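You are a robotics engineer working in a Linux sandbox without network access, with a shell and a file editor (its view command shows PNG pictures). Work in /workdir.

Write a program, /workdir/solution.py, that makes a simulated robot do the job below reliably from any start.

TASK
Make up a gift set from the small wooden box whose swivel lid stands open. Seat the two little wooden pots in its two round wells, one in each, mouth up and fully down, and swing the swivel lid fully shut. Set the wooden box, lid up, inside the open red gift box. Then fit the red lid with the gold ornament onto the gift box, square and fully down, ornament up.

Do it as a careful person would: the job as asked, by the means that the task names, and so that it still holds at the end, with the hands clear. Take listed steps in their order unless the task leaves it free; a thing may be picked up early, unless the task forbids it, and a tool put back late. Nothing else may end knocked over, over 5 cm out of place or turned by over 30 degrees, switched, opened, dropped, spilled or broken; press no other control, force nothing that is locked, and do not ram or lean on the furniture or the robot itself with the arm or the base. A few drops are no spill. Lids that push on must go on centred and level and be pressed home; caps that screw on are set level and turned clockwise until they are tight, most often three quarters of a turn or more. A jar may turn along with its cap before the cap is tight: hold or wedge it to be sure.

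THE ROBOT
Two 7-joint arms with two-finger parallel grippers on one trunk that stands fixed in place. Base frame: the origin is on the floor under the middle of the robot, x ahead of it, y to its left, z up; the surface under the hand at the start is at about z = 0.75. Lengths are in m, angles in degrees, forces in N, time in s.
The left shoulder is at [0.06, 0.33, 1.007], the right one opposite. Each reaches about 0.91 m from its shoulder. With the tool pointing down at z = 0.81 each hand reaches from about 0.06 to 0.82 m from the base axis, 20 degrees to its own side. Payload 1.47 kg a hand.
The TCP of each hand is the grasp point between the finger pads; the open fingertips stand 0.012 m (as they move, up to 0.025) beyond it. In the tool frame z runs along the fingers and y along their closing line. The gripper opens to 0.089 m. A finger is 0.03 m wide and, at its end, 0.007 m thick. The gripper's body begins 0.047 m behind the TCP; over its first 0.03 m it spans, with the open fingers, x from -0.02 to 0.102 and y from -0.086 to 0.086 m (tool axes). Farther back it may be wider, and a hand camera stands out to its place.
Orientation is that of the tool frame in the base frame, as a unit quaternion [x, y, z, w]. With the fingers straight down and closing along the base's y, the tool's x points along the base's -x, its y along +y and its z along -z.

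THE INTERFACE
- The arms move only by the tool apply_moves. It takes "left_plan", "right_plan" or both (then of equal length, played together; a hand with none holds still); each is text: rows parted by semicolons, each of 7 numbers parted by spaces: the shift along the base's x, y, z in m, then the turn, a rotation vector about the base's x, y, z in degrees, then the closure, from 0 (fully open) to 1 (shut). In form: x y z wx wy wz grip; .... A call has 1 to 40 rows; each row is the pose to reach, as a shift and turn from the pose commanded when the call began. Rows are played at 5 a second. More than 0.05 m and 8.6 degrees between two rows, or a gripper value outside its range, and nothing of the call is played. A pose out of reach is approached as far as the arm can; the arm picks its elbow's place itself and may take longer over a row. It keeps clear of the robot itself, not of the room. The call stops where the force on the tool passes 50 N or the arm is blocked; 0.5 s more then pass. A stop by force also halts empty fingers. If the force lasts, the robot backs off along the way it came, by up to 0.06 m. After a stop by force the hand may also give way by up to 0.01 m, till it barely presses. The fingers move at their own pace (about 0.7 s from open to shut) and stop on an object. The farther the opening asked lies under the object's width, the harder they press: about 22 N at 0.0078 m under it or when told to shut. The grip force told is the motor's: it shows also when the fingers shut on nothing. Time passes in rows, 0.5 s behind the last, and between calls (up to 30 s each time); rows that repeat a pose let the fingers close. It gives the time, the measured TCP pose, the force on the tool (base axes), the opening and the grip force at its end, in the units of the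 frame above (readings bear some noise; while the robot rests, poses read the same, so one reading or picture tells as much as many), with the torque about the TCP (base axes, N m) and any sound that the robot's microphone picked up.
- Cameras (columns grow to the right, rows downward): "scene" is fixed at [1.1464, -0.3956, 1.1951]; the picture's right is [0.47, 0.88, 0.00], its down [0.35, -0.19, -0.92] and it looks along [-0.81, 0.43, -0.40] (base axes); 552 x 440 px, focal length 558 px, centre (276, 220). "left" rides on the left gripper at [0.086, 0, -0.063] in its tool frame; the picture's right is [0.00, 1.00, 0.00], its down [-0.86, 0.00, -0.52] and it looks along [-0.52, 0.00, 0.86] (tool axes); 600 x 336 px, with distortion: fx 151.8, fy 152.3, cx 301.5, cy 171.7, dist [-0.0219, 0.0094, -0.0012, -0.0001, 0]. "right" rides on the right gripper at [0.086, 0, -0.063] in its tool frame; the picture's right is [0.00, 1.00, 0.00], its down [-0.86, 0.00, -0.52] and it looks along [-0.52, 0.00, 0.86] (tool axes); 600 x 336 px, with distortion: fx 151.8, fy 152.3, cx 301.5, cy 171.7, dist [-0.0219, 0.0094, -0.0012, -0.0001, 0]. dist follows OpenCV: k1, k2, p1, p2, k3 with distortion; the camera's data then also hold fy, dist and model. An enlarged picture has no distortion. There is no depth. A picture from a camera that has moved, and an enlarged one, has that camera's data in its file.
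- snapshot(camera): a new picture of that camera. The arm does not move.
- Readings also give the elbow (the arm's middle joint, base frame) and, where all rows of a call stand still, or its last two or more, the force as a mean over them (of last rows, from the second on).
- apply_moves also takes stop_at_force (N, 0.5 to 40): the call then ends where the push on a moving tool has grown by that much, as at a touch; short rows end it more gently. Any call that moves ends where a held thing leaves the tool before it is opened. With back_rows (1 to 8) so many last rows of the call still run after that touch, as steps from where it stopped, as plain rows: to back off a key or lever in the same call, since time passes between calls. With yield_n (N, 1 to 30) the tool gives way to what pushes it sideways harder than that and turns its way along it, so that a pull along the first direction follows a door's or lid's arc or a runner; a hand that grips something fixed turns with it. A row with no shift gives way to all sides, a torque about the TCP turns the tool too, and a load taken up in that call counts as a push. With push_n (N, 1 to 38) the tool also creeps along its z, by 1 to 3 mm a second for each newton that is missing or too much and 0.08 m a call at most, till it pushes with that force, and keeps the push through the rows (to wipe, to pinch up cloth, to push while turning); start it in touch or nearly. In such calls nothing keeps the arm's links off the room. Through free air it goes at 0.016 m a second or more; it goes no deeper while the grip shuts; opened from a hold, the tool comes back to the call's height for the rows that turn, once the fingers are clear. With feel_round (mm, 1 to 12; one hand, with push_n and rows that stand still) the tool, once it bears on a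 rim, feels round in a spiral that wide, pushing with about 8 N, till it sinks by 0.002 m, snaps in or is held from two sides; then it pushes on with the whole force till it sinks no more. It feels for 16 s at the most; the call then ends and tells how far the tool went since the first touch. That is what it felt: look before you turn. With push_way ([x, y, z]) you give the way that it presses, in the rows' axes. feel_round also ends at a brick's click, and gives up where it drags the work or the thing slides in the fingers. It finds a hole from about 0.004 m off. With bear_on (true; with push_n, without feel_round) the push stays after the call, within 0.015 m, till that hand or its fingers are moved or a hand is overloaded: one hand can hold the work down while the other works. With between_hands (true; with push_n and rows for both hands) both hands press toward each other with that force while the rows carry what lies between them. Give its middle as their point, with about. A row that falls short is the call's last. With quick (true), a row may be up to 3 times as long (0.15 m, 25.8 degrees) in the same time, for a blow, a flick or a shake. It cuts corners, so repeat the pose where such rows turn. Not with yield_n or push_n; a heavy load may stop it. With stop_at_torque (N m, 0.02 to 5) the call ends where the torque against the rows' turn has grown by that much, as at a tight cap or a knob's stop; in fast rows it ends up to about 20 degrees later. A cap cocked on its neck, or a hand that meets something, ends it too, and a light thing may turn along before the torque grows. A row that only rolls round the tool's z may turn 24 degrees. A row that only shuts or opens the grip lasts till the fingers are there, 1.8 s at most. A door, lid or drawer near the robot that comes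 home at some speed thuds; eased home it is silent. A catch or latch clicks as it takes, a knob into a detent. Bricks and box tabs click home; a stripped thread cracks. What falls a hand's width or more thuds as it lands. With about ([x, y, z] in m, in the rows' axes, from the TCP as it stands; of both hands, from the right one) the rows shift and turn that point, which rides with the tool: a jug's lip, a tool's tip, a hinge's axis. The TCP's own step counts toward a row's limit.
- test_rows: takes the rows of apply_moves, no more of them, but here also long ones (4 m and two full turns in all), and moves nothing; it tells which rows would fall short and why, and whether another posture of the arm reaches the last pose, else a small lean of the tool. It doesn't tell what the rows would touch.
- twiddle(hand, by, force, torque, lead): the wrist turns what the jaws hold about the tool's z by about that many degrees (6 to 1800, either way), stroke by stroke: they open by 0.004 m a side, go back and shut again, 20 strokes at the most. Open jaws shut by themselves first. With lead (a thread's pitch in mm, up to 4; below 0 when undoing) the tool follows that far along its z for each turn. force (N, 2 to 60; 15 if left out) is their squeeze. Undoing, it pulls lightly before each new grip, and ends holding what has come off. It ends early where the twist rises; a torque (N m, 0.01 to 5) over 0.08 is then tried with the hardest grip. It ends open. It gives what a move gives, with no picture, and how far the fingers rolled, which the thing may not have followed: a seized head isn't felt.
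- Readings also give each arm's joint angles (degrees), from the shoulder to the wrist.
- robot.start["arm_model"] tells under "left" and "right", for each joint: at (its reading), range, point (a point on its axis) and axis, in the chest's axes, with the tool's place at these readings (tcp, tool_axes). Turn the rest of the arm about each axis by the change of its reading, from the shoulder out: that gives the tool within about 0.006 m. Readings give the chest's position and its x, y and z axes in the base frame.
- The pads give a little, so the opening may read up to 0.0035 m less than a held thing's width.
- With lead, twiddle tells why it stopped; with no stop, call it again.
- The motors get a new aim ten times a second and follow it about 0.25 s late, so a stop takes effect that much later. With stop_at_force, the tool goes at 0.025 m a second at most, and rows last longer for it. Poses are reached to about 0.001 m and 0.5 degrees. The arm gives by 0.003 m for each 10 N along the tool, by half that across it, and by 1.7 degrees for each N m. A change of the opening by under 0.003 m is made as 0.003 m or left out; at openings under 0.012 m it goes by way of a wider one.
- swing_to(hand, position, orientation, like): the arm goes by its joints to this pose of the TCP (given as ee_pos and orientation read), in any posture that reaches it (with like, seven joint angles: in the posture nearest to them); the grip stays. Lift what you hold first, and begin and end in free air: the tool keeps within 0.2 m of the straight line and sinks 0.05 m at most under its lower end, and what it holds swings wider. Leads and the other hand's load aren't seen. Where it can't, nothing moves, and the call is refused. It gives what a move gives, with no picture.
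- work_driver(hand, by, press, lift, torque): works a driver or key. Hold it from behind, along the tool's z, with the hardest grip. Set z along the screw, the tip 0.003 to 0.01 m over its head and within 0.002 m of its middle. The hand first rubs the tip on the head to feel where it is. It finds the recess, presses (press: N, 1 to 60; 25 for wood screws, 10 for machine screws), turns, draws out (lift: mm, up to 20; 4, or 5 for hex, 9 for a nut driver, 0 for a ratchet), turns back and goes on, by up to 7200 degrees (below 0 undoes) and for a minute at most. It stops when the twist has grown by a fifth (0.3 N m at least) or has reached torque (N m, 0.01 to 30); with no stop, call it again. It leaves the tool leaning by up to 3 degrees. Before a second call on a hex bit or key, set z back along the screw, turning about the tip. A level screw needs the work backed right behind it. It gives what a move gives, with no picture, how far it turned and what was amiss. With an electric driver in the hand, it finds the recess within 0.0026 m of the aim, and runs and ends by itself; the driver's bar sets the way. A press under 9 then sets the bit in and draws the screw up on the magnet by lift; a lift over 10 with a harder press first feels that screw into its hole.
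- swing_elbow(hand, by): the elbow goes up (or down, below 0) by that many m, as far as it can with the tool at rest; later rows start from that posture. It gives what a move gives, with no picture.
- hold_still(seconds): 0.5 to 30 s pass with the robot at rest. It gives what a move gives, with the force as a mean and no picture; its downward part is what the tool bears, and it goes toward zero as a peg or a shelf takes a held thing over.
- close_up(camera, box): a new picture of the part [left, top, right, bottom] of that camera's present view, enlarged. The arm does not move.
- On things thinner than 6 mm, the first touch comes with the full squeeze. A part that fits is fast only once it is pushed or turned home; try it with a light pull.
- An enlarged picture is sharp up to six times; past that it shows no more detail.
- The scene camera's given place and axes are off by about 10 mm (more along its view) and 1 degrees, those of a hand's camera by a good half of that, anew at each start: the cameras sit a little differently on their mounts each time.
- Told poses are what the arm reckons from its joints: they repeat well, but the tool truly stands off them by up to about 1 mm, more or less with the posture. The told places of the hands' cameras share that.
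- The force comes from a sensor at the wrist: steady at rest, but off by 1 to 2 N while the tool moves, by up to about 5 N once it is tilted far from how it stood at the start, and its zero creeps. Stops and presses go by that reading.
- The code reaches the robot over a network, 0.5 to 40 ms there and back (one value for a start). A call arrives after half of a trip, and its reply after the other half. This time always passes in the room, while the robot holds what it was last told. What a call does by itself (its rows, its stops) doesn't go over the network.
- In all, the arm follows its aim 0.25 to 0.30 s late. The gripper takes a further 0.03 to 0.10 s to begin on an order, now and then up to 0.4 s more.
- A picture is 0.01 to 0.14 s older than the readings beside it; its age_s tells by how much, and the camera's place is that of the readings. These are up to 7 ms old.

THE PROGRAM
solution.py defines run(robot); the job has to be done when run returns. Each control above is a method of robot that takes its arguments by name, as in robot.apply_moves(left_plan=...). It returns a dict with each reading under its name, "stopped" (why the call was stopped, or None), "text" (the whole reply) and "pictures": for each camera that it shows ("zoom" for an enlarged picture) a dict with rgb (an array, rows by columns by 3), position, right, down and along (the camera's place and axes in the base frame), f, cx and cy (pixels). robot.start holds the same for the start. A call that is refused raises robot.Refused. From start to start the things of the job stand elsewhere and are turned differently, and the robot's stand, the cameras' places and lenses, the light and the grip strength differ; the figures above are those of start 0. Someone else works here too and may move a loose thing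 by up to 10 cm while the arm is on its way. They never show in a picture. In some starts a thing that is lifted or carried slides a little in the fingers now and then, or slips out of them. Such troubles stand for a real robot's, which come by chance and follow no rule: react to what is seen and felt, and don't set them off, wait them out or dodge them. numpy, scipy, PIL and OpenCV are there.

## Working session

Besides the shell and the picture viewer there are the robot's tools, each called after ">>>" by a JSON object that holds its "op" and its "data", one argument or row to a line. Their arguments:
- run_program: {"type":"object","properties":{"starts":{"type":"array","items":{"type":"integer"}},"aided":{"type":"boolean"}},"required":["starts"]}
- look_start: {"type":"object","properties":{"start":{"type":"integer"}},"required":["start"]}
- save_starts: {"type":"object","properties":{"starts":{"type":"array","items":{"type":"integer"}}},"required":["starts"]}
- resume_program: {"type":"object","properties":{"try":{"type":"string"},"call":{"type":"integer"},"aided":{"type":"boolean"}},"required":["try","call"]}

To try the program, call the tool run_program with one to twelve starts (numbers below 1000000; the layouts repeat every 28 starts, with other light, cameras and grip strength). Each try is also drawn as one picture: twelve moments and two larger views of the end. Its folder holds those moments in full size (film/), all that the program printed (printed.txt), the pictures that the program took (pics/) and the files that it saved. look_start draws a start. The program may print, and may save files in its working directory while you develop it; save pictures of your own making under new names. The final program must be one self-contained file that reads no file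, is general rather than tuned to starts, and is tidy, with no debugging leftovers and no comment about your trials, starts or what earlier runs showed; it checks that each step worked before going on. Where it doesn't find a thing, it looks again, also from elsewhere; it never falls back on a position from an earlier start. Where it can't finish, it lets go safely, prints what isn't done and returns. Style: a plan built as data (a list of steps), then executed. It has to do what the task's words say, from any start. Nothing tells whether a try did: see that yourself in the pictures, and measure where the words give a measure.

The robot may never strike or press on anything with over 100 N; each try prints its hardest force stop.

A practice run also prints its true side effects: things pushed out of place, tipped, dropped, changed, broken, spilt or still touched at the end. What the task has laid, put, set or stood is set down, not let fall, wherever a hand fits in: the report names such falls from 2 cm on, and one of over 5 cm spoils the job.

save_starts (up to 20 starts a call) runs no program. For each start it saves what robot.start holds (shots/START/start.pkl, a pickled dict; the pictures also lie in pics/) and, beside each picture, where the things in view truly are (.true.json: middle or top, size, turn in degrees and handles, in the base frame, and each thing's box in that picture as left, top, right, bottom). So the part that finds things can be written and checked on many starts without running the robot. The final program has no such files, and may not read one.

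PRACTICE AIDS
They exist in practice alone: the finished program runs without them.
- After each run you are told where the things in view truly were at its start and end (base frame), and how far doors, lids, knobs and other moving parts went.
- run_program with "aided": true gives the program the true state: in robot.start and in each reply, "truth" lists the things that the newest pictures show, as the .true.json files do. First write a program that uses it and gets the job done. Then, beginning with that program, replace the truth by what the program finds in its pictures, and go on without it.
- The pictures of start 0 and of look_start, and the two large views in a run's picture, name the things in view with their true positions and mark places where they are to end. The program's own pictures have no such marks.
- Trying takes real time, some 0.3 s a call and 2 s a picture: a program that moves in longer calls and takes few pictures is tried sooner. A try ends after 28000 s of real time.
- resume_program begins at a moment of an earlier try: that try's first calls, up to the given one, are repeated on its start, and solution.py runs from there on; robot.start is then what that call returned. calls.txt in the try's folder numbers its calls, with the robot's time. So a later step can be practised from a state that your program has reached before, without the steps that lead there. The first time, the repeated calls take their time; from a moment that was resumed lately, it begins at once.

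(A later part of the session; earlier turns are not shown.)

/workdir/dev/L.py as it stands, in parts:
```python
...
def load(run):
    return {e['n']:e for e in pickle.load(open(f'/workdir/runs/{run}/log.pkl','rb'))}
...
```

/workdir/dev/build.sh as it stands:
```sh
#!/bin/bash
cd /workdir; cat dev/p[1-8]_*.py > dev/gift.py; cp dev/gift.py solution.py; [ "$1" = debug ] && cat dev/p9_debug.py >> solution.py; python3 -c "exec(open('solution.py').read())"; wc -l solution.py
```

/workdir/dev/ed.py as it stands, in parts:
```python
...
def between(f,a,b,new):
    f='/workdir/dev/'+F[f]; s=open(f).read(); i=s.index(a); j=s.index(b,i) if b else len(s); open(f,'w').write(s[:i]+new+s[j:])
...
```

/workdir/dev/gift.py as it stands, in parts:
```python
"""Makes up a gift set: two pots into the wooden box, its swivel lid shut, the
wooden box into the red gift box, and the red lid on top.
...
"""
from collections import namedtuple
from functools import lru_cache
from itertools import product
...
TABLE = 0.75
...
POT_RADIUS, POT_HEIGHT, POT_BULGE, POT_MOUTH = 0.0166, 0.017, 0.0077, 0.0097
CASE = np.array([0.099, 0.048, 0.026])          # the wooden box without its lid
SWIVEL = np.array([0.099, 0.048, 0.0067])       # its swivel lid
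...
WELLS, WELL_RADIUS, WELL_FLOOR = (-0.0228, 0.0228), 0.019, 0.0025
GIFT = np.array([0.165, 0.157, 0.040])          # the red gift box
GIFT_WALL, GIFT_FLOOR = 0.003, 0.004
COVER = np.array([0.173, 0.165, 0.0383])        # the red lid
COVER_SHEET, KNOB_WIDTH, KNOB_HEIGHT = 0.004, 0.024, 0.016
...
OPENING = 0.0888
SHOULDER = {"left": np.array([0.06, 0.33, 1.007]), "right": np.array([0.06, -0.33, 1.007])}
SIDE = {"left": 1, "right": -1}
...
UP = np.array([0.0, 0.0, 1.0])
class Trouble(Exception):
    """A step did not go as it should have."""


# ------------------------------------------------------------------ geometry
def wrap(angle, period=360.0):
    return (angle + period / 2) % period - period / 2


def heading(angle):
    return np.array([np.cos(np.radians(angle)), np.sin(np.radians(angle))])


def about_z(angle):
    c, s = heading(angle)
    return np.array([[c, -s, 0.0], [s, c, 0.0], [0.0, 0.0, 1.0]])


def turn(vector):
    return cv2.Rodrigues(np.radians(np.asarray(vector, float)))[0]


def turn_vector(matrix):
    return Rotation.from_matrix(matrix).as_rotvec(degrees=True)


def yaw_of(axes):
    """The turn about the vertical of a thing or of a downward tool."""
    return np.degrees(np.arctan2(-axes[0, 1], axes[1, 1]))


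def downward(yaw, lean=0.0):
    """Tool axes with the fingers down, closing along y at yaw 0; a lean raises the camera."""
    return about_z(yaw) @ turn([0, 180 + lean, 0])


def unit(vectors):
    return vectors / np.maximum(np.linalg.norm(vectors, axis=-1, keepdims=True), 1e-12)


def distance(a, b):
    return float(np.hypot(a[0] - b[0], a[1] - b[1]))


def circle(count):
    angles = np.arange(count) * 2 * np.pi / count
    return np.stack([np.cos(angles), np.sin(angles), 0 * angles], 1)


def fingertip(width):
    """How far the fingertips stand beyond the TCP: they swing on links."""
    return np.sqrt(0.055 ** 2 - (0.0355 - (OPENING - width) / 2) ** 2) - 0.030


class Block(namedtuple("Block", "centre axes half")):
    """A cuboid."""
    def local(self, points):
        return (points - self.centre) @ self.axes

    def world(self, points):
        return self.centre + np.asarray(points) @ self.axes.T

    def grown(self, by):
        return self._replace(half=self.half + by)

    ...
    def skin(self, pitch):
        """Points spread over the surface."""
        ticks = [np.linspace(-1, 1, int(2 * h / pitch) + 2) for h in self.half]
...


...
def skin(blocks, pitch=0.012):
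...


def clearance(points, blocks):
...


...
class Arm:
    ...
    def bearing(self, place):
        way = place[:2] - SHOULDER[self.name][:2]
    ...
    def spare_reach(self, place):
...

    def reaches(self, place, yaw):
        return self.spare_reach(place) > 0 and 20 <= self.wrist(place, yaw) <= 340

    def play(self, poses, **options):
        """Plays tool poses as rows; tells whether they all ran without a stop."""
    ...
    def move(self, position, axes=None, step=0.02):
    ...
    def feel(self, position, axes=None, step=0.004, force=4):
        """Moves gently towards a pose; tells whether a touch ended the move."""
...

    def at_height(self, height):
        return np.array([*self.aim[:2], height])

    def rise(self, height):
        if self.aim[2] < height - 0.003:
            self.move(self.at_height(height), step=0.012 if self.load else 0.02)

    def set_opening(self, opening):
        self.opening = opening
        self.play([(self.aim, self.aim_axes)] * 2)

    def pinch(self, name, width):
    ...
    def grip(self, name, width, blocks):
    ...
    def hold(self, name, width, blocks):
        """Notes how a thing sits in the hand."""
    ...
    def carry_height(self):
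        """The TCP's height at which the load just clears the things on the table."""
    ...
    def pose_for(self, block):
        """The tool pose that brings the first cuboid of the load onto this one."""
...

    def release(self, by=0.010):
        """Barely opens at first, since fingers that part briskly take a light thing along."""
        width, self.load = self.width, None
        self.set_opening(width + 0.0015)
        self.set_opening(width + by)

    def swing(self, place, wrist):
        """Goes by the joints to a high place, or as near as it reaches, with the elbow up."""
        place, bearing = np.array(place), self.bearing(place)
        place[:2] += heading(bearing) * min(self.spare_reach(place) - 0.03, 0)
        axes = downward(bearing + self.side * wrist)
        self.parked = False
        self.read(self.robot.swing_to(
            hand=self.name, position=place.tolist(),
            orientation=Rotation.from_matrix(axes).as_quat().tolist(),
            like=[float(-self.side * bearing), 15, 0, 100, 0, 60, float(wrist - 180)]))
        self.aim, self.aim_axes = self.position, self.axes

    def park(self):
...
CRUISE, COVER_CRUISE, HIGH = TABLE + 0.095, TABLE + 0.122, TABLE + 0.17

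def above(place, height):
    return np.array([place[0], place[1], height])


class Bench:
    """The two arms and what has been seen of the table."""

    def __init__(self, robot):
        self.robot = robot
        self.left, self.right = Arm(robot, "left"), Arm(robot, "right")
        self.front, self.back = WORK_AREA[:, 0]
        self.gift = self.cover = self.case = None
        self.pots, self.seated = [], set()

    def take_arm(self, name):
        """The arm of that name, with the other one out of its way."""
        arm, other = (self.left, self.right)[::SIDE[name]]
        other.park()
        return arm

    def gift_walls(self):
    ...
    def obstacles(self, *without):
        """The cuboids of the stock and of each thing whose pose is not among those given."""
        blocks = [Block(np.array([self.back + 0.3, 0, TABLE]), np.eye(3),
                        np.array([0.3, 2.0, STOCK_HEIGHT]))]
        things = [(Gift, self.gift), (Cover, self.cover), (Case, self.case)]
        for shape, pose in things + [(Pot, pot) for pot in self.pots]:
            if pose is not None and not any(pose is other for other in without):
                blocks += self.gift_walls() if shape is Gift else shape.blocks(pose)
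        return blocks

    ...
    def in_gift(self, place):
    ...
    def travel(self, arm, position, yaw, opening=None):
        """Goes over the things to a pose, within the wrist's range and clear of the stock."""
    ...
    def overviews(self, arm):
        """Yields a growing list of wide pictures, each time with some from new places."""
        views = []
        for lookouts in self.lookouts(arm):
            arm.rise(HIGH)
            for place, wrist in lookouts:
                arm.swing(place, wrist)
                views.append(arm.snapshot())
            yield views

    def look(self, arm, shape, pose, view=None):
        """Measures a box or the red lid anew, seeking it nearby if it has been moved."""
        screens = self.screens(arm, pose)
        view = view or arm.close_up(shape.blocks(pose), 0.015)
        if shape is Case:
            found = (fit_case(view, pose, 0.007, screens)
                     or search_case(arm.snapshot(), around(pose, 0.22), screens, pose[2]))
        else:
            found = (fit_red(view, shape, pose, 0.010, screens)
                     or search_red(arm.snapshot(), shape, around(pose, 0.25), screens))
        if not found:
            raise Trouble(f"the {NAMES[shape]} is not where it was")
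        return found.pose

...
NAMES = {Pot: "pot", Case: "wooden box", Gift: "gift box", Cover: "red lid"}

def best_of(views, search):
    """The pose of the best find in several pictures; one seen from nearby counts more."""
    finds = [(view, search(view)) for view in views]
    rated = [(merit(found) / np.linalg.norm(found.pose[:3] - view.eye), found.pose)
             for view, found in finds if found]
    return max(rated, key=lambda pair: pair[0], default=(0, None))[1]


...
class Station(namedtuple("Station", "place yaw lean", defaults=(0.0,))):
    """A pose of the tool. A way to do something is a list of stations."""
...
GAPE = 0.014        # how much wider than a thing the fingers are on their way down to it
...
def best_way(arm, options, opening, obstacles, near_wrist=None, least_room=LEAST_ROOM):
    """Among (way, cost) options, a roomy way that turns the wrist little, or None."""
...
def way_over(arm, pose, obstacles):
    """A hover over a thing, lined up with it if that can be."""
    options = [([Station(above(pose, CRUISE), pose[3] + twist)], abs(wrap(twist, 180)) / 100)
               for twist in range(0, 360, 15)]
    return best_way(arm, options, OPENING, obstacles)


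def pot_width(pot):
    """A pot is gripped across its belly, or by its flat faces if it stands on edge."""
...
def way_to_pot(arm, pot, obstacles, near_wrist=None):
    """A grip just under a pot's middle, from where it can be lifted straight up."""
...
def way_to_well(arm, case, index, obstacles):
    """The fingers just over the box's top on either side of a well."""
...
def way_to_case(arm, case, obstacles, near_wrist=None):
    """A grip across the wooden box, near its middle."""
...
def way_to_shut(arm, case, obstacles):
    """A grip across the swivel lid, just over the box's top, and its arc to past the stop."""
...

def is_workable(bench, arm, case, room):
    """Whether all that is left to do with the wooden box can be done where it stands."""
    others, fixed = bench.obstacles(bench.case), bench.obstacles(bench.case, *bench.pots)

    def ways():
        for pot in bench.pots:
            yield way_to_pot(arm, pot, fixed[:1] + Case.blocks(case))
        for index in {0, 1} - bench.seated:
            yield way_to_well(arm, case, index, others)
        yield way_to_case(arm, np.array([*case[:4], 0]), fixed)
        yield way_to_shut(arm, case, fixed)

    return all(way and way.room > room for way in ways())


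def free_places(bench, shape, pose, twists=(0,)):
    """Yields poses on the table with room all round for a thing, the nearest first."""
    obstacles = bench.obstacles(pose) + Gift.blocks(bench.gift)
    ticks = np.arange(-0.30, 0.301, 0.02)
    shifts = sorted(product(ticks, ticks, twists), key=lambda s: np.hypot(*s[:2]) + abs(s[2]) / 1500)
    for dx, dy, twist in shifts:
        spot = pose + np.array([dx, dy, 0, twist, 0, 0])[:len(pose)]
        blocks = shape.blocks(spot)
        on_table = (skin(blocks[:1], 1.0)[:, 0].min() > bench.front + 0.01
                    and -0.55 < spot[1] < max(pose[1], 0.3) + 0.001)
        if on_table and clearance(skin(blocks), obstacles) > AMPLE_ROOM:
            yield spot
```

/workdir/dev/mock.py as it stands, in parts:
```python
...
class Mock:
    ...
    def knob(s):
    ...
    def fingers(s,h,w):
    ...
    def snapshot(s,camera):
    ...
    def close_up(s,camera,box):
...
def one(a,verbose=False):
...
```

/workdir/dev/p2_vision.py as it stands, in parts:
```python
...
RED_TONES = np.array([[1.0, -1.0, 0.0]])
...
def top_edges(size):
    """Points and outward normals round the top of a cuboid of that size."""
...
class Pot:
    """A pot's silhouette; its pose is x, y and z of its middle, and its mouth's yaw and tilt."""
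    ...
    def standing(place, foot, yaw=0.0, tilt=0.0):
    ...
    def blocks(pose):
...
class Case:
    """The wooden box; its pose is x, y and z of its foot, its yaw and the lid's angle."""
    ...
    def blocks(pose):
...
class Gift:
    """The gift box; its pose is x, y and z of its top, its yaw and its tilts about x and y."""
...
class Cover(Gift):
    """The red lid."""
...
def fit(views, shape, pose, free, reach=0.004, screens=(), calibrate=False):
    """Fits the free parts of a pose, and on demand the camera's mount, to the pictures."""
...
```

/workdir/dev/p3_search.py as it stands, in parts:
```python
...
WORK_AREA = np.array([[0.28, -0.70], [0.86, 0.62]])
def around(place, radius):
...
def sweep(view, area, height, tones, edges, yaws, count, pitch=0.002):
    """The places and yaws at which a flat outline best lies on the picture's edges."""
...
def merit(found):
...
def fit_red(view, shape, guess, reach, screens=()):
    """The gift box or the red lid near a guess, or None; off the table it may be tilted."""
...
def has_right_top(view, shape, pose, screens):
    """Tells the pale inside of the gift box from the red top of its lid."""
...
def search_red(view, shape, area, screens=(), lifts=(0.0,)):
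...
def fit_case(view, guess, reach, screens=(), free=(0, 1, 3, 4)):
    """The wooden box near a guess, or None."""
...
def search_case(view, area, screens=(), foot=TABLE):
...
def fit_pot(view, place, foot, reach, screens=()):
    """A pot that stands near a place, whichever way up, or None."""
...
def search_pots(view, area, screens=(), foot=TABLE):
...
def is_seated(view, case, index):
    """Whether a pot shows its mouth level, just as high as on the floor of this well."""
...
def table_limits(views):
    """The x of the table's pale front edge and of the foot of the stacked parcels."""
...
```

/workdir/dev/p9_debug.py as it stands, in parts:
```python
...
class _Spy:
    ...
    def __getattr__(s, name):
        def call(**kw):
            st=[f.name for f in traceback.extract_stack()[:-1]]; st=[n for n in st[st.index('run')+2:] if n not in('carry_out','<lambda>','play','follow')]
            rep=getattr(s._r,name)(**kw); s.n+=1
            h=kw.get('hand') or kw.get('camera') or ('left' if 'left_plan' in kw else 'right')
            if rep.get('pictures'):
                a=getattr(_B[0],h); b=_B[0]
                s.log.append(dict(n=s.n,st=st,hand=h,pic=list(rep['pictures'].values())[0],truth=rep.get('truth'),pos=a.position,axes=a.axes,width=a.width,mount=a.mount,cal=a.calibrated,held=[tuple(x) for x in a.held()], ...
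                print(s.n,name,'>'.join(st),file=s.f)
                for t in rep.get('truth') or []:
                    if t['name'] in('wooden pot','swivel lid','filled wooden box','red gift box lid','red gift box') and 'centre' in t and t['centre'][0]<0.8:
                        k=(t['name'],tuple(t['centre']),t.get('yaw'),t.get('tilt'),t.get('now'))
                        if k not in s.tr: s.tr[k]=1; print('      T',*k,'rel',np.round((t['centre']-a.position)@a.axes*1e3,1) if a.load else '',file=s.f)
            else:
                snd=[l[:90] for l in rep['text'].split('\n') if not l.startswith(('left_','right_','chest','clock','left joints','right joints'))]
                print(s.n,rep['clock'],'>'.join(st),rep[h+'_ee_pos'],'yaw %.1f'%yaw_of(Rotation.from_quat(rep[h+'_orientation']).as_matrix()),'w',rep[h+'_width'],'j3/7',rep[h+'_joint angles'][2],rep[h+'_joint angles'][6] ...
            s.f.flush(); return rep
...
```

```bash
cd /workdir; python3 - <<'E'
import sys; sys.path.insert(0,'dev'); from ed import *
sub(1,'''    """A step did not go as it should have."""
''','''    """A step did not go as it should have."""


class NoWay(Trouble):
    """This hand cannot get at a thing, though the other one may."""
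''')
sub(1,'from collections import namedtuple\nfrom functools import lru_cache','from collections import Counter, namedtuple\nfrom functools import lru_cache, partial')
between(4,'    def release(','    def swing(','''    def release(self, by=0.010):
        width, self.load = self.width, None
        self.set_opening(width + 0.0015)
        self.set_opening(width + by)

''')
sub(5,'''    def take_arm(self, name):
        """The arm of that name, with the other one out of its way."""
        arm, other = (self.left, self.right)[::SIDE[name]]
        other.park()
        return arm
''','''    def take_arm(self, name, swapped=False):
        """The arm of that name, or its fellow if swapped, with the other one out of its way."""
        arm, other = (self.left, self.right)[::-SIDE[name] if swapped else SIDE[name]]
        other.park()
        return arm

    def has_pot(self, index):
        return index in self.seated

    def is_shut(self):
        return self.case[4] < 1.5

    def is_packed(self):
        return self.case[2] == TABLE + GIFT_FLOOR

    def is_covered(self):
        return (self.cover is not None and distance(self.cover, self.gift) < 0.02
                and abs(self.cover[2] - TABLE - GIFT[2] - COVER_SHEET) < 0.0025
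                and np.hypot(*self.cover[4:]) < 1.5)
''')
between(5,'    def look(self','NAMES = ','''    def look_at_case(self, arm, view=None):
        """Measures the wooden box anew, seeking it nearby if it has been moved."""
        screens = self.screens(arm, self.case)
        view = view or arm.close_up(Case.blocks(self.case), 0.015)
        found = (fit_case(view, self.case, 0.007, screens)
                 or search_case(arm.snapshot(), around(self.case, 0.22), screens, self.case[2]))
        self.case = pose_found(Case, found)

    def look_at_gift(self, arm, view=None):
        self.gift = self.look_at_red(arm, Gift, self.gift, view)

    def look_at_cover(self, arm):
        self.cover = self.look_at_red(arm, Cover, self.cover)

    def look_at_red(self, arm, shape, pose, view=None):
        screens = self.screens(arm, pose)
        view = view or arm.close_up(shape.blocks(pose), 0.015)
        return pose_found(shape, fit_red(view, shape, pose, 0.010, screens)
                          or search_red(arm.snapshot(), shape, around(pose, 0.25), screens))

    def look_at_pot(self, arm):
        """Measures the first loose pot anew, seeking it nearby if it has been moved."""
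        pot = self.pots[0]
        screens, foot = self.screens(arm, pot), Pot.foot(pot)
        found = (fit_pot(arm.close_up(Pot.blocks(pot), 0.02), pot, foot, 0.007, screens)
                 or next(iter(search_pots(arm.snapshot(), around(pot, 0.14), screens, foot)), None))
        self.pots[0] = pose_found(Pot, found)


''')
sub(5,'''def best_of(views''','''def pose_found(shape, found):
    if not found:
        raise Trouble(f"the {NAMES[shape]} is not where it was")
    return found.pose


def best_of(views''')
between(5,'def is_workable','def free_places','''def way_to_stand(arm, block, obstacles):
    """The pose in which the hand lets go of its load with its first cuboid on this one."""
    position, axes = arm.pose_for(block)
    return best_way(arm, [([Station(position, yaw_of(axes))], 0)], arm.load.width + GAPE, obstacles)


def way_into_gift(bench, arm):
    """Where the held wooden box goes: square in the gift box, as near its middle as can be."""
    gift, walls, options = Gift.blocks(bench.gift)[0], bench.gift_walls(), []
    ticks = np.arange(-0.024, 0.025, 0.004)
    for dx, dy, twist in product(ticks, ticks, (0, 90, 180, 270)):
        centre = above(gift.world((dx, dy, 0)), TABLE + GIFT_FLOOR + CASE[2] / 2)
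        body = Block(centre, about_z(bench.gift[3] + twist), CASE / 2)
        position, axes = arm.pose_for(body)
        if clearance(body.skin(1.0), walls) > 0.006:
            options.append(([Station(position, yaw_of(axes))], 20 * np.hypot(dx, dy)))
    return best_way(arm, options, CASE[1] + 0.010, bench.obstacles(bench.case))


def covering_yaw(arm, gift):
    """The tool's yaw over the gift box: lined up with it, the camera towards the other arm."""
    return 90 * arm.side + wrap(gift[3] - 90 * arm.side, 90)


def way_to_cover(bench, arm):
    """A grip on the ornament's knob."""
    place = above(bench.cover, bench.cover[2] + 0.002 + fingertip(KNOB_WIDTH)
                  + 0.02 * np.radians(np.hypot(*bench.cover[4:])))
    final_yaw = covering_yaw(arm, bench.gift)
    options = [([Station(place, bench.cover[3] + final_yaw - bench.gift[3] + half + twist)],
                abs(twist) / 30) for half, twist in product((0, 180), range(-30, 31, 15))]
    return best_way(arm, options, KNOB_WIDTH + GAPE, bench.obstacles(bench.cover),
                    arm.wrist(bench.gift, final_yaw))


def is_workable(bench, arm, case, margin=0.0):
    """Whether all that is left to do with the wooden box can be done where it stands."""
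    others, fixed = ([block.grown(margin) for block in bench.obstacles(bench.case, *pots)]
                     for pots in ([], bench.pots))

    def ways():
        for pot in bench.pots:
            if way_to_pot(arm, pot, fixed[:1]):
                yield way_to_pot(arm, pot, fixed[:1] + [b.grown(margin) for b in Case.blocks(case)])
        for index in {0, 1} - bench.seated:
            yield way_to_well(arm, case, index, others)
        yield way_to_case(arm, np.array([*case[:4], 0]), fixed)
        yield way_to_shut(arm, case, fixed)

    return all(ways())


''')
sub(5,'''        """The cuboids of the stock''','''        """The cuboids of the stock''')
E
cat > dev/p6_task.py <<'E'
# ------------------------------------------------------------------ handling
def approach(bench, arm, plan, look, opening=None, height=CRUISE):
    """Hovers over the start of a way, looking and planning anew until its thing stays put."""
    def hover(way):
        if not way:
            raise NoWay(f"the {arm.name} hand cannot get there")
        place = above(way[0].place, arm.carry_height() if arm.load else height)
        bench.travel(arm, place, way[0].yaw, opening)

    hover(plan())
    for _ in range(4):
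        look(arm)
        way = plan()
        stayed = way and distance(way[0].place, arm.aim) < 0.012
        if not stayed or abs(wrap(way[0].yaw - arm.yaw)) > 16:
            hover(way)
        if stayed:
            return way
    raise Trouble("the thing does not stay put")


def descend(arm, station):
    if distance(station.place, arm.aim) > 0.002 or abs(wrap(station.yaw - arm.yaw)) > 2:
        arm.move(above(station.place, arm.aim[2]), station.axes)
    if arm.feel(station.place, station.axes) and arm.position[2] > station.place[2] + 0.002:
        raise Trouble("the fingers met something on their way down")


def stand_load(arm, station):
    """Lowers what is held from above a station until it stands, and lets go."""
    arm.move(above(station.place, arm.aim[2]), station.axes)
    if not arm.feel(station.place + UP * 0.008):
        arm.feel(station.place - UP * 0.006, step=0.0015, force=3)
    if arm.position[2] > station.place[2] + 0.014:
        raise Trouble(f"the {arm.load.name} met something on its way down")
    arm.release()
    arm.rise(CRUISE)


def put_aside(bench, arm, suits=lambda spot: True):
    """Stands whatever the hand holds on the nearest free place of the table that suits."""
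    held = arm.held()[0]
    if arm.load.name == NAMES[Pot]:
        mouth = held.axes[:, 2]
        shape, pose = Pot, Pot.standing(held.centre, TABLE, np.degrees(np.arctan2(mouth[1], mouth[0])),
                                        90 - 90 * round(mouth[2]))
    elif arm.load.name == NAMES[Case]:
        shape, pose = Case, np.array([*held.centre[:2], TABLE, yaw_of(held.axes), bench.case[4]])
        bench.case = pose
    else:
        shape, pose = Cover, np.array([*held.centre[:2], TABLE + COVER[2], yaw_of(held.axes), 0, 0])
        bench.cover = pose
    for spot in free_places(bench, shape, pose, (0, -30, 30, -60, 60)):
        block = Block(shape.blocks(spot)[0].centre, about_z(spot[3] - pose[3]) @ held.axes, held.half)
        way = way_to_stand(arm, block, bench.obstacles(pose))
        if way and suits(spot):
            bench.travel(arm, above(way[0].place, arm.carry_height()), way[0].yaw)
            stand_load(arm, way[0])
            return spot
    raise Trouble(f"there is no free place for the {arm.load.name}")


def hand_over(bench, arm):
    """Stands what the hand holds where the other hand reaches it too."""
    put_aside(bench, arm, lambda spot: all(
        other.spare_reach(above(spot, COVER_CRUISE)) > 0.02 for other in (bench.left, bench.right)))


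# ------------------------------------------------------------------- surveys
def calibrate(bench, arm):
    """Finds how the camera sits on the hand from views of the gift box from several sides."""
    for overviews in bench.overviews(arm):
        gift = best_of(overviews, lambda view: search_red(view, Gift, WORK_AREA))
        if gift is None:
            continue
        views = []
        for dx, dy, height, wrist in ((-0.03, 0.07, 0.19, 200), (-0.07, 0.0, 0.17, 145),
                                      (0.0, 0.05, 0.20, 85), (0.02, -0.04, 0.18, 60),
                                      (-0.03, 0.0, 0.15, 25)):
            arm.swing(above(gift[:2] + (dx, dy * arm.side), TABLE + height), wrist)
            views.append(arm.close_up(Gift.blocks(gift), 0.03))
        found = max((fit(views, Gift, gift + (0, 0, 0, quarter, 0, 0), [0, 1, 3], 0.024,
                         calibrate=True) for quarter in (0, 90)), key=merit)
        if found.share > 0.8:
            bench.gift, arm.mount, arm.calibrated = found.pose, found.mount, True
            return
    raise Trouble("the gift box is not to be made out")


def survey_wooden_things(bench, arm):
    """Looks over the table for the boxes and the pots that are still loose."""
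    for views in bench.overviews(arm):
        bench.front, bench.back = table_limits(views)
        gift, bench.cover = (best_of(views, lambda view: search_red(view, shape, WORK_AREA))
                             for shape in (Gift, Cover))
        if gift is None:
            continue
        bench.gift, bench.pots = gift, []
        table = np.array([[bench.front - 0.09, -0.70], [bench.back + 0.03, 0.35]])
        floors = [(table, TABLE), (around(gift, 0.11), TABLE + GIFT_FLOOR)]
        screens = bench.screens(arm, bench.case)
        cases = (best_of(views, lambda view: search_case(view, area, screens, foot))
                 for area, foot in floors)
        case = next((case for case in cases
                     if case is not None and bench.in_gift(case) == (case[2] > TABLE)), None)
        if case is None:
            continue
        handled, bench.case = bench.case is not None, case
        if handled and case[4] > 80:
            inspect_wells(bench, arm)
        lid = Case.blocks(bench.case)[1]
        for area, foot in floors + [(around(lid.centre, 0.07), lid.world(UP * lid.half)[2])]:
            if len(bench.pots) + len(bench.seated) < 2:
                gather_pots(bench, arm, views, area, foot)
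        if len(bench.pots) + len(bench.seated) >= 2:
            return
    raise Trouble("the gift box, the wooden box or a pot is nowhere to be seen")


def gather_pots(bench, arm, views, area, foot):
    finds = [(merit(found) / np.linalg.norm(found.pose[:3] - view.eye), found.pose)
             for view in views for found in search_pots(view, area, bench.screens(arm), foot)]
    for _, pot in sorted(finds, key=lambda pair: -pair[0]):
        if (len(bench.pots) + len(bench.seated) < 2 and bench.front < pot[0] < bench.back
                and bench.in_gift(pot) == (foot == TABLE + GIFT_FLOOR)
                and all(distance(pot, other) > 1.5 * POT_RADIUS for other in bench.pots)):
            bench.pots.append(pot)


def survey_red_things(bench, arm):
    """Looks for the gift box and for its lid, which may lie on the rim and hide it."""
    for views in bench.overviews(arm):
        gift, cover = (best_of(views, lambda view: search_red(view, shape, WORK_AREA))
                       for shape in (Gift, Cover))
        if gift is None or cover is None or distance(gift, cover) < GIFT[1]:
            gift = bench.gift
            cover = best_of(views, lambda view: search_red(view, Cover, around(gift, 0.28),
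                                                           lifts=(0.005, 0.02, 0.04)))
        if cover is not None:
            bench.gift, bench.cover = gift, cover
            return
    raise Trouble("the red lid is nowhere to be seen")


# ------------------------------------------------------------------ the pots
def study_pot(bench, arm):
    approach(bench, arm, lambda: way_over(arm, bench.pots[0], bench.obstacles()), bench.look_at_pot, OPENING)


def pick_pot(bench, arm, near_wrist=None):
    tilt = bench.pots[0][4]
    way = approach(bench, arm,
                   lambda: way_to_pot(arm, bench.pots[0], bench.obstacles(bench.pots[0]), near_wrist),
                   bench.look_at_pot, pot_width(bench.pots[0]) + GAPE)
    if bench.pots[0][4] != tilt:
        return
    descend(arm, way[0])
    arm.grip(NAMES[Pot], pot_width(bench.pots[0]), Pot.blocks(bench.pots[0]))
    bench.pots.pop(0)
    arm.rise(arm.carry_height())


def turn_pot_over(bench, arm):
    """Turns a fallen pot by a quarter: from its mouth onto its edge, or from there upright."""
    def plan(pot):
        way_to = way_to_topple if pot[4] == 90 else way_to_upend
        return way_to(arm, pot, bench.obstacles(pot))

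    study_pot(bench, arm)
    pot = bench.pots[0]
    if pot[4] == 0:
        return
    way = plan(pot)
    if not way:
        pick_pot(bench, arm)
        if arm.load:
            bench.pots.insert(0, put_aside(bench, arm, plan))
    elif pot[4] == 90:
        topple(bench, arm, way)
        bench.pots[0] = Pot.standing(pot[:2] - 0.024 * heading(pot[3]), Pot.foot(pot))
    else:
        upend(bench, arm, way)
        bench.pots[0] = Pot.standing(pot, Pot.foot(pot), way[0].yaw, 90)


def topple(bench, arm, way):
    bench.travel(arm, above(way[0].place, CRUISE), way[0].yaw, 0.0)
    descend(arm, way[0])
    arm.feel(way[1].place)
    arm.rise(CRUISE)


def upend(bench, arm, way):
    arm.rise(HIGH)
    arm.swing(above(way[0].place, HIGH), 180)
    bench.travel(arm, above(way[0].place, CRUISE), way[0].yaw, 2 * POT_RADIUS + GAPE)
    arm.move(way[0].place + UP * 0.05, way[0].axes)
    descend(arm, way[0])
    arm.pinch(NAMES[Pot], 2 * POT_RADIUS)
    try:
        for station in way[1:-1]:
            arm.move(station.place, station.axes, step=0.01)
        arm.feel(way[-1].place - UP * 0.003, step=0.002, force=3)
    finally:
        arm.release()
    arm.rise(CRUISE)


def sight_pot_and_well(bench, arm):
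    """Measures, in one picture, the wooden box and how the pot sits in the fingers."""
    view = arm.close_up(Case.blocks(bench.case)[:1] + arm.held(), 0.008)
    guesses = [np.array([*(arm.held()[0].centre + arm.axes @ (x, 0, z)), 0, 0])
               for x, z in product((0, -0.005, 0.005), (0, 0.004))]
    pot = max((fit([view], WholePot, guess, [0, 1, 2], 0.003) for guess in guesses), key=merit)
    if pot.share < 0.55:
        raise Trouble("the pot does not sit level between the fingers")
    arm.hold(NAMES[Pot], 2 * POT_RADIUS, Pot.blocks(pot.pose))
    case = fit([view], Case, bench.case, [0, 1, 3], 0.005, bench.screens(arm, bench.case))
    if case.share > 0.5 and case.count > 40 and distance(case.pose, bench.case) < 0.006:
        bench.case = case.pose
    else:
        arm.rise(arm.carry_height())
        bench.look_at_case(arm)


def seat_pot(bench, arm, index):
    def plan():
        return way_to_well(arm, bench.case, index, bench.obstacles(bench.case))

    def over_well(gap):
        return above(Case.well(bench.case, index) - station.axes @ arm.load.blocks[0].centre,
                     station.place[2] + gap)

    if not bench.pots:
        raise Trouble("no loose pot is known")
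    make_room(bench, arm)
    bench.pots.sort(key=lambda pot: not way_to_pot(arm, pot, bench.obstacles(pot)))
    way = plan()
    for _ in range(8):
        if bench.pots[0][4]:
            turn_pot_over(bench, arm)
        else:
            pick_pot(bench, arm, arm.wrist(way[0].place, way[0].yaw) if way else None)
        if arm.load:
            break
    else:
        raise Trouble("a pot cannot be stood mouth up")
    station = approach(bench, arm, plan, partial(sight_pot_and_well, bench))[0]
    for _ in range(3):
        if arm.feel(over_well(0.008), station.axes):
            raise Trouble("the pot met something above its well")
        sight_pot_and_well(bench, arm)
        if distance(over_well(0), arm.aim) > 0.012:
            raise Trouble("the wooden box has been moved")
        if distance(over_well(0), arm.aim) < 0.002:
            break
    arm.feel(over_well(0), station.axes, step=0.002, force=3)
    if arm.position[2] > over_well(0.003)[2]:
        raise Trouble("the pot does not enter its well")
    arm.release(0.007)
    press_into_well(bench, arm, index)
    if index not in bench.seated:
        raise Trouble("the pot does not stand mouth up on the floor of its well")


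def press_into_well(bench, arm, index):
    """Levels a pot in its well with the shut fingertips, feels its depth and looks at it."""
    well = Case.well(bench.case, index) + UP * fingertip(0)
    seated = well[2] - CASE[2] + WELL_FLOOR + POT_HEIGHT
    arm.rise(well[2] + 0.016)
    arm.opening = 0.0
    arm.move(above(well, arm.aim[2]))
    axes = arm.aim_axes
    for twist in (25, -25, 0):
        touched = arm.feel(above(well, seated - 0.004), axes, step=0.002, force=5)
        if arm.position[2] < seated + 0.001 or not twist:
            break
        arm.play([(arm.aim, about_z(angle) @ axes) for angle in twist * np.sin(np.linspace(0, 6.28, 24))],
                 push_n=4)
        arm.move(above(well, arm.position[2] + 0.005), axes)
    down = touched and arm.position[2] < seated + 0.002
    arm.rise(CRUISE)
    arm.set_opening(CASE[1] + GAPE)
    view = arm.close_up(Case.blocks(bench.case)[:1], 0.012)
    bench.look_at_case(arm, view)
    bench.seated.discard(index)
    if down and is_seated(view, bench.case, index):
        bench.seated.add(index)


def inspect_wells(bench, arm):
    """Finds out which wells hold a pot."""
    for index in (0, 1):
        approach(bench, arm, lambda: way_over(arm, bench.case, bench.obstacles()),
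                 bench.look_at_case, CASE[1] + GAPE)
        press_into_well(bench, arm, index)


# ------------------------------------------------------------ the wooden box
def pick_case(bench, arm, near_wrist):
    way = approach(bench, arm,
                   lambda: way_to_case(arm, bench.case, bench.obstacles(bench.case), near_wrist),
                   bench.look_at_case, CASE[1] + GAPE)
    descend(arm, way[0])
    arm.grip(NAMES[Case], CASE[1], Case.blocks(bench.case))
    arm.rise(arm.carry_height())


def make_room(bench, arm):
    """Stands the wooden box elsewhere if it or its lid is too close to something."""
    if (way_to_case(arm, bench.case, bench.obstacles(bench.case))
            and not is_workable(bench, arm, bench.case)):
        pick_case(bench, arm, near_wrist=180)
        bench.case = put_aside(bench, arm, lambda spot: is_workable(bench, arm, spot, margin=0.003))
        bench.look_at_case(arm)


def shut_case(bench, arm):
    make_room(bench, arm)
    way = approach(bench, arm, lambda: way_to_shut(arm, bench.case, bench.obstacles(bench.case)),
                   bench.look_at_case, SWIVEL[1] + GAPE)
    descend(arm, way[0])
    arm.pinch("swivel lid", SWIVEL[1])
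    try:
        # The box would turn along with its lid if it were not pressed onto the table.
        arm.play([(station.place, station.axes) for station in way[:1] * 3 + way], push_n=5)
    finally:
        arm.set_opening(SWIVEL[1] + GAPE)
    arm.rise(CRUISE)
    arm.set_opening(OPENING)
    bench.case = np.array([*bench.case[:4], 0])
    bench.look_at_case(arm)


def pack_case(bench, arm):
    pick_case(bench, arm, near_wrist=140)
    station = approach(bench, arm, lambda: way_into_gift(bench, arm), bench.look_at_gift)[0]
    body = arm.load.blocks[0]
    stand_load(arm, station)
    bench.case = np.array([*(station.place + station.axes @ body.centre)[:2], TABLE + GIFT_FLOOR,
                           yaw_of(station.axes @ body.axes), 0])
    arm.set_opening(OPENING)
    bench.look_at_case(arm)
    bench.look_at_gift(arm)
    if not bench.in_gift(bench.case):
        raise Trouble("the wooden box does not stand in the gift box")


# --------------------------------------------------------------- the red lid
def pose_of(block):
    """The pose of a cuboid as the Gift and Cover shapes take it."""
    yaw = yaw_of(block.axes)
    return np.array([*block.world(UP * block.half), yaw,
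                     *turn_vector(block.axes @ about_z(-yaw))[:2]])


def sight_cover_and_gift(bench, arm):
    """Measures, in one picture, the gift box and how its lid sits in the fingers."""
    view = arm.close_up(arm.held() + Gift.blocks(bench.gift), 0.01)
    guess = pose_of(arm.held()[0])
    cover = max((fit([view], Cover, guess * (1, 1, 1, 1, tilt, tilt), range(6), 0.012)
                 for tilt in (0, 1)), key=merit)
    if cover.share < 0.6:
        raise Trouble("the red lid is not to be made out in the hand")
    arm.hold(NAMES[Cover], KNOB_WIDTH, Cover.blocks(cover.pose))
    bench.look_at_gift(arm, view)


def fit_cover(bench, arm):
    def home():
        """The lid's cuboid when it is fully down, turned the way round that suits the wrist."""
        yaw = yaw_of(downward(covering_yaw(arm, bench.gift)) @ arm.load.blocks[0].axes)
        top = above(bench.gift, TABLE + GIFT[2] + COVER_SHEET)
        return Cover.blocks(np.array([*top, yaw + wrap(bench.gift[3] - yaw, 180), 0, 0]))[0]

    def plan():
        """A hover from where the camera sees the rim past the lid."""
        position, axes = arm.pose_for(home())
        way = [Station(above(position[:2] + back * heading(yaw_of(axes)), COVER_CRUISE), yaw_of(axes))
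               for back in (0.034, 0.0)]
        return way if all(arm.reaches(stop.place, stop.yaw) for stop in way) else None

    way = approach(bench, arm, lambda: way_to_cover(bench, arm), bench.look_at_cover,
                   KNOB_WIDTH + GAPE, bench.cover[2] + 0.085)
    descend(arm, way[0])
    arm.grip(NAMES[Cover], KNOB_WIDTH, Cover.blocks(bench.cover))
    bench.cover = None
    for hook in (False, True, True, True):
        approach(bench, arm, plan, partial(sight_cover_and_gift, bench))
        goal = home()
        if lower_cover(arm, goal, hook):
            break
    else:
        raise Trouble("the red lid does not go over the rim")
    arm.feel(arm.aim - UP * 0.008, step=0.001, force=8)
    arm.release(0.016)
    arm.rise(COVER_CRUISE)
    bench.cover = pose_of(goal)
    bench.look_at_cover(arm)


def lower_cover(arm, home, hook):
    """Lowers the lid over the rim, if asked by hooking one corner first; tells if it is down."""
    depth = COVER[2] - COVER_SHEET
    corner = home.axes @ (*np.sign(home.local(SHOULDER[arm.name])[:2]), 0)

    def pose(lift, shift=0.0, tilt=0.0):
        axes = turn(tilt * np.cross(UP, unit(corner))) @ home.axes
        mouth = home.centre + UP * (lift - COVER[2] / 2) + shift * corner
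        return arm.pose_for(Block(mouth + axes[:, 2] * COVER[2] / 2, axes, home.half))

    if hook:
        arm.move(*pose(depth + 0.012, 0.003, 3))
        stations = [(depth + 0.0015, 0.003, 3), (depth + 0.0015, -0.003, 3),
                    (depth + 0.0015, -0.002, 3), (depth - 0.004, -0.002), (0.006, -0.002),
                    (-0.004, -0.002)]
    else:
        arm.move(*pose(depth + 0.008))
        stations = [(depth - 0.004,), (0.006,), (-0.004,)]
    for station in stations:
        if arm.feel(*pose(*station), step=0.003 if station[0] == 0.006 else 0.0012, force=3):
            break
    return arm.position[2] < pose(0.004)[0][2]


E
cat > dev/p7_plan.py <<'E'
# ------------------------------------------------------------------ the plan
# survey finds the things that the action needs; done tells whether the step holds.
Step = namedtuple("Step", "title hand survey action done")
ATTEMPTS = 7
PLAN = [
    Step("seat a pot in the well by the pin", "right", survey_wooden_things,
         partial(seat_pot, index=0), partial(Bench.has_pot, index=0)),
    Step("seat a pot in the other well", "right", survey_wooden_things,
         partial(seat_pot, index=1), partial(Bench.has_pot, index=1)),
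    Step("swing the swivel lid shut", "right", survey_wooden_things, shut_case, Bench.is_shut),
    Step("set the wooden box in the gift box", "right", survey_wooden_things,
         pack_case, Bench.is_packed),
    Step("fit the red lid on the gift box", "left", survey_red_things, fit_cover, Bench.is_covered),
]


def ready_arm(bench, name, swapped=False):
    arm = bench.take_arm(name, swapped)
    if not arm.calibrated:
        calibrate(bench, arm)
    return arm


def attempt(bench, title, action):
    """Does an action; returns the trouble that ended it, or None."""
    try:
        action()
    except (Trouble, bench.robot.Refused) as trouble:
        print(f"{title}: {trouble}")
        return trouble
    return None


def empty_hands(bench, for_other_hand=False):
    for arm, action in product((bench.left, bench.right),
                               (hand_over if for_other_hand else put_aside, put_aside)):
        if arm.load:
            attempt(bench, f"set down the {arm.load.name}", partial(action, bench, arm))


def execute(bench, plan):
    """Works at the first step that does not hold, until all do; returns the steps left undone."""
    attempts, swaps, surveyed = Counter(), Counter(), None
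    while True:
        first = next((i for i, step in enumerate(plan) if not step.done(bench)), None)
        if first is None and surveyed:
            return []
        step = plan[-1 if first is None else first]
        if attempts[step.title] >= ATTEMPTS:
            return plan[plan.index(step):]
        if surveyed is step.survey:
            swapped = swaps[step.title] % 2
            trouble = attempt(bench, step.title,
                              lambda: step.action(bench, ready_arm(bench, step.hand, swapped)))
            attempts[step.title] += 1
            swaps[step.title] += isinstance(trouble, NoWay)
            empty_hands(bench, isinstance(trouble, NoWay))
            if not trouble:
                continue
        trouble = attempt(bench, step.title, lambda: step.survey(bench, ready_arm(bench, step.hand)))
        attempts[step.title] += 3 * bool(trouble)
        surveyed = None if trouble else step.survey


def run(robot):
    bench = Bench(robot)
    undone = execute(bench, PLAN)
    for arm in (bench.left, bench.right):
        attempt(bench, f"withdraw the {arm.name} hand", arm.park)
    print("Not done: " + "; ".join(step.title for step in undone) if undone
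          else "The gift set is made up.")
E
python3 - <<'E'
import sys; sys.path.insert(0,'dev'); from ed import *
sub(5,'''            arm.rise(HIGH)
            for place''','''            arm.rise(HIGH)
            arm.set_opening(OPENING)
            for place''')
sub(5,'''    options = [([Station(above(pose, CRUISE), pose[3] + twist)], abs(wrap(twist, 180)) / 100)''','''    options = [([Station(above(pose, CRUISE), pose[3] + twist)], abs(wrap(twist, 180)) / 30)''')
sub(9,"('carry_out','<lambda>','play','follow')","('execute','attempt','<lambda>','play','follow','ready_arm','hover')")
E
dev/build.sh; time python3 dev/mock.py none 0 8
```

```text
1614 solution.py
none 4 clean of 8 
0 ok ['2 WRIST LIMIT'] []
3 FAIL [] ['the gift box is not to be made out', 'Not done: fit the red lid on the gift bo']
4 ok ['2 WRIST LIMIT'] []
6 FAIL ['2 WRIST LIMIT', '90 out of reach'] ['the right hand fell short of its aim', 'Not done: fit the red lid on the gift bo']

real	1m51.213s
user	3m16.093s
sys	0m2.342s
```

```bash
cd /workdir; python3 - <<'E'
import sys; sys.path.insert(0,'dev'); from ed import *
sub(4,'''        self.opening = opening
        self.play([(self.aim, self.aim_axes)] * 2)''','''        if opening != self.opening:
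            self.opening = opening
            self.play([(self.aim, self.aim_axes)] * 2)''')
E
dev/build.sh; (python3 dev/mock.py none 3 > /tmp/a.txt &  python3 dev/mock.py none 6; wait; cat /tmp/a.txt) | cut -c1-220
```

```text
1615 solution.py
  # 88 out of reach run>execute>attempt><lambda>>ready_arm>take_arm>park>rise>move>follow>play
fit the red lid on the gift box: the right hand fell short of its aim
fit the red lid on the gift box: the right hand fell short of its aim
fit the red lid on the gift box: the right hand fell short of its aim
withdraw the right hand: the right hand fell short of its aim
Not done: fit the red lid on the gift box
[6.54000e-01 6.80000e-02 7.54000e-01 1.79747e+02 0.00000e+00] [6.7e-01 8.0e-02 7.9e-01 9.0e+01 0.0e+00 0.0e+00] [  0.56    0.307   0.788 161.      0.      0.   ] [[ 6.7700e-01  6.8000e-02  7.6500e-01 -9.6383e+01  0.0000e
 [ 6.3200e-01  6.8000e-02  7.6500e-01 -4.3253e+01  0.0000e+00]] 0.47000000000000003

6 FAIL ['88 out of reach'] []

fit the red lid on the gift box: the gift box is not to be made out
fit the red lid on the gift box: the gift box is not to be made out
fit the red lid on the gift box: the gift box is not to be made out
Not done: fit the red lid on the gift box
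[0.62  0.08  0.754 0.697 0.   ] [6.2e-01 8.0e-02 7.9e-01 9.0e+01 0.0e+00 0.0e+00] [  0.523   0.308   0.788 -85.      0.      0.   ] [[6.43000e-01 8.00000e-02 7.65000e-01 1.78567e+02 0.00000e+00]
 [5.98000e-01 8.00000e-02 7.65000e-01 1.86697e+02 0.00000e+00]] 0.42

3 FAIL [] []
```

```bash
cd /workdir; python3 - <<'E'
import sys; sys.path.insert(0,'dev'); from ed import *
sub(4,'''            self.move(self.at_height(height), step=0.012 if self.load else 0.02)''','''            self.move(self.within_reach(above(self.aim, height)), step=0.012 if self.load else 0.02)''')
between(4,'    def at_height','    def rise','')
sub(4,'''    def reaches(self''','''    def within_reach(self, place, spare=0.0):
        """The place, or the nearest one as high that the hand reaches."""
        short = min(self.spare_reach(place) - spare, 0)
        return above(place[:2] + short * heading(self.bearing(place)), place[2])

    def reaches(self''')
sub(4,'''        place, bearing = np.array(place), self.bearing(place)
        place[:2] += heading(bearing) * min(self.spare_reach(place) - 0.03, 0)
''','''        place, bearing = self.within_reach(place, 0.03), self.bearing(place)
''')
between(5,'def above','class Bench','')
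sub(1,'def circle(count)','''def above(place, height):
    return np.array([place[0], place[1], height])


def circle(count)''')
E
dev/build.sh; cat > /tmp/d.py <<'E'
import sys; sys.path.insert(0,'/workdir/dev')
from mock import *
m=Mock(3); b=Bench(m); f0=G.fit
m.case=np.array([.62,.08,.754,.7,0])
def f2(v,s,p,*a,**k):
    o=f0(v,s,p,*a,**k)
    if k.get('calibrate'): print(np.round(p,3),np.round(o.pose,3),o.share,o.count,np.round(o.mount,4))
    return o
G.fit=f2; print(m.H['left']['m'])
calibrate(b,b.left)
E
python3 /tmp/d.py 2>&1 | tail -12
```

```text
1616 solution.py
[ 0.00612276 -0.007667    0.0012543  -0.17033088 -0.13579479 -0.06467915]
Traceback (most recent call last):
  File "/tmp/d.py", line 10, in <module>
    calibrate(b,b.left)
    ~~~~~~~~~^^^^^^^^^^
  File "/workdir/dev/gift.py", line 1207, in calibrate
    raise Trouble("the gift box is not to be made out")
gift.Trouble: the gift box is not to be made out
```

```bash
cd /workdir; cat > /tmp/d.py <<'E'
import sys; sys.path.insert(0,'/workdir/dev')
from mock import *
m=Mock(3); b=Bench(m); f0=G.fit
m.case=np.array([.62,.08,.754,.7,0])
V=next(b.overviews(b.left))
for v in V:
    print([(np.round(p,3),y) for p,y in sweep(v,WORK_AREA,.79,RED_TONES,top_edges(GIFT),range(0,180,3),8,pitch=.004)][:3])
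    f=fit([v],Gift,m.gift,[0,1,3],.01); print(f, has_right_top(v,Gift,f.pose,()))
E
python3 /tmp/d.py 2>&1 | tail -12
```

```text
[(array([0.62 , 0.076, 0.79 ]), np.float64(0.0)), (array([0.528, 0.316, 0.79 ]), np.float64(6.0)), (array([0.652, 0.076, 0.79 ]), np.float64(90.0))]
Fit(pose=array([6.31582286e-01, 7.66971104e-02, 7.90000000e-01, 8.99636951e+01,
       0.00000000e+00, 0.00000000e+00]), share=0.4765625, count=61, mount=array([0., 0., 0., 0., 0., 0.])) True
[(array([0.528, 0.304, 0.79 ]), np.float64(96.0)), (array([0.504, 0.304, 0.79 ]), np.float64(90.0)), (array([0.62 , 0.096, 0.79 ]), np.float64(0.0))]
Fit(pose=array([6.31816496e-01, 7.15377099e-02, 7.90000000e-01, 9.01352016e+01,
       0.00000000e+00, 0.00000000e+00]), share=0.4603174603174603, count=58, mount=array([0., 0., 0., 0., 0., 0.])) True
```

```bash
cd /workdir; python3 - <<'E'
import sys; sys.path.insert(0,'dev'); from ed import *
sub(6,'''        gift = best_of(overviews, lambda view: search_red(view, Gift, WORK_AREA))
''','''        # Until the mount is known, the box may seem to float or lean.
        gift = best_of(overviews, lambda view: search_red(view, Gift, WORK_AREA, lifts=(0.002,)))
''')
sub(6,'''        found = max((fit(views, Gift, gift + (0, 0, 0, quarter, 0, 0), [0, 1, 3], 0.024,
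                         calibrate=True) for quarter in (0, 90)), key=merit)
''','''        guesses = [np.array([*gift[:2], TABLE + GIFT[2], gift[3] + quarter, 0, 0]) for quarter in (0, 90)]
        found = max((fit(views, Gift, guess, [0, 1, 3], 0.024, calibrate=True) for guess in guesses),
                    key=merit)
''')
E
dev/build.sh debug; time python3 dev/mock.py none 0 28
```

```text
1659 solution.py
none 28 clean of 28 
real	5m27.422s
user	10m20.063s
sys	0m7.406s
```

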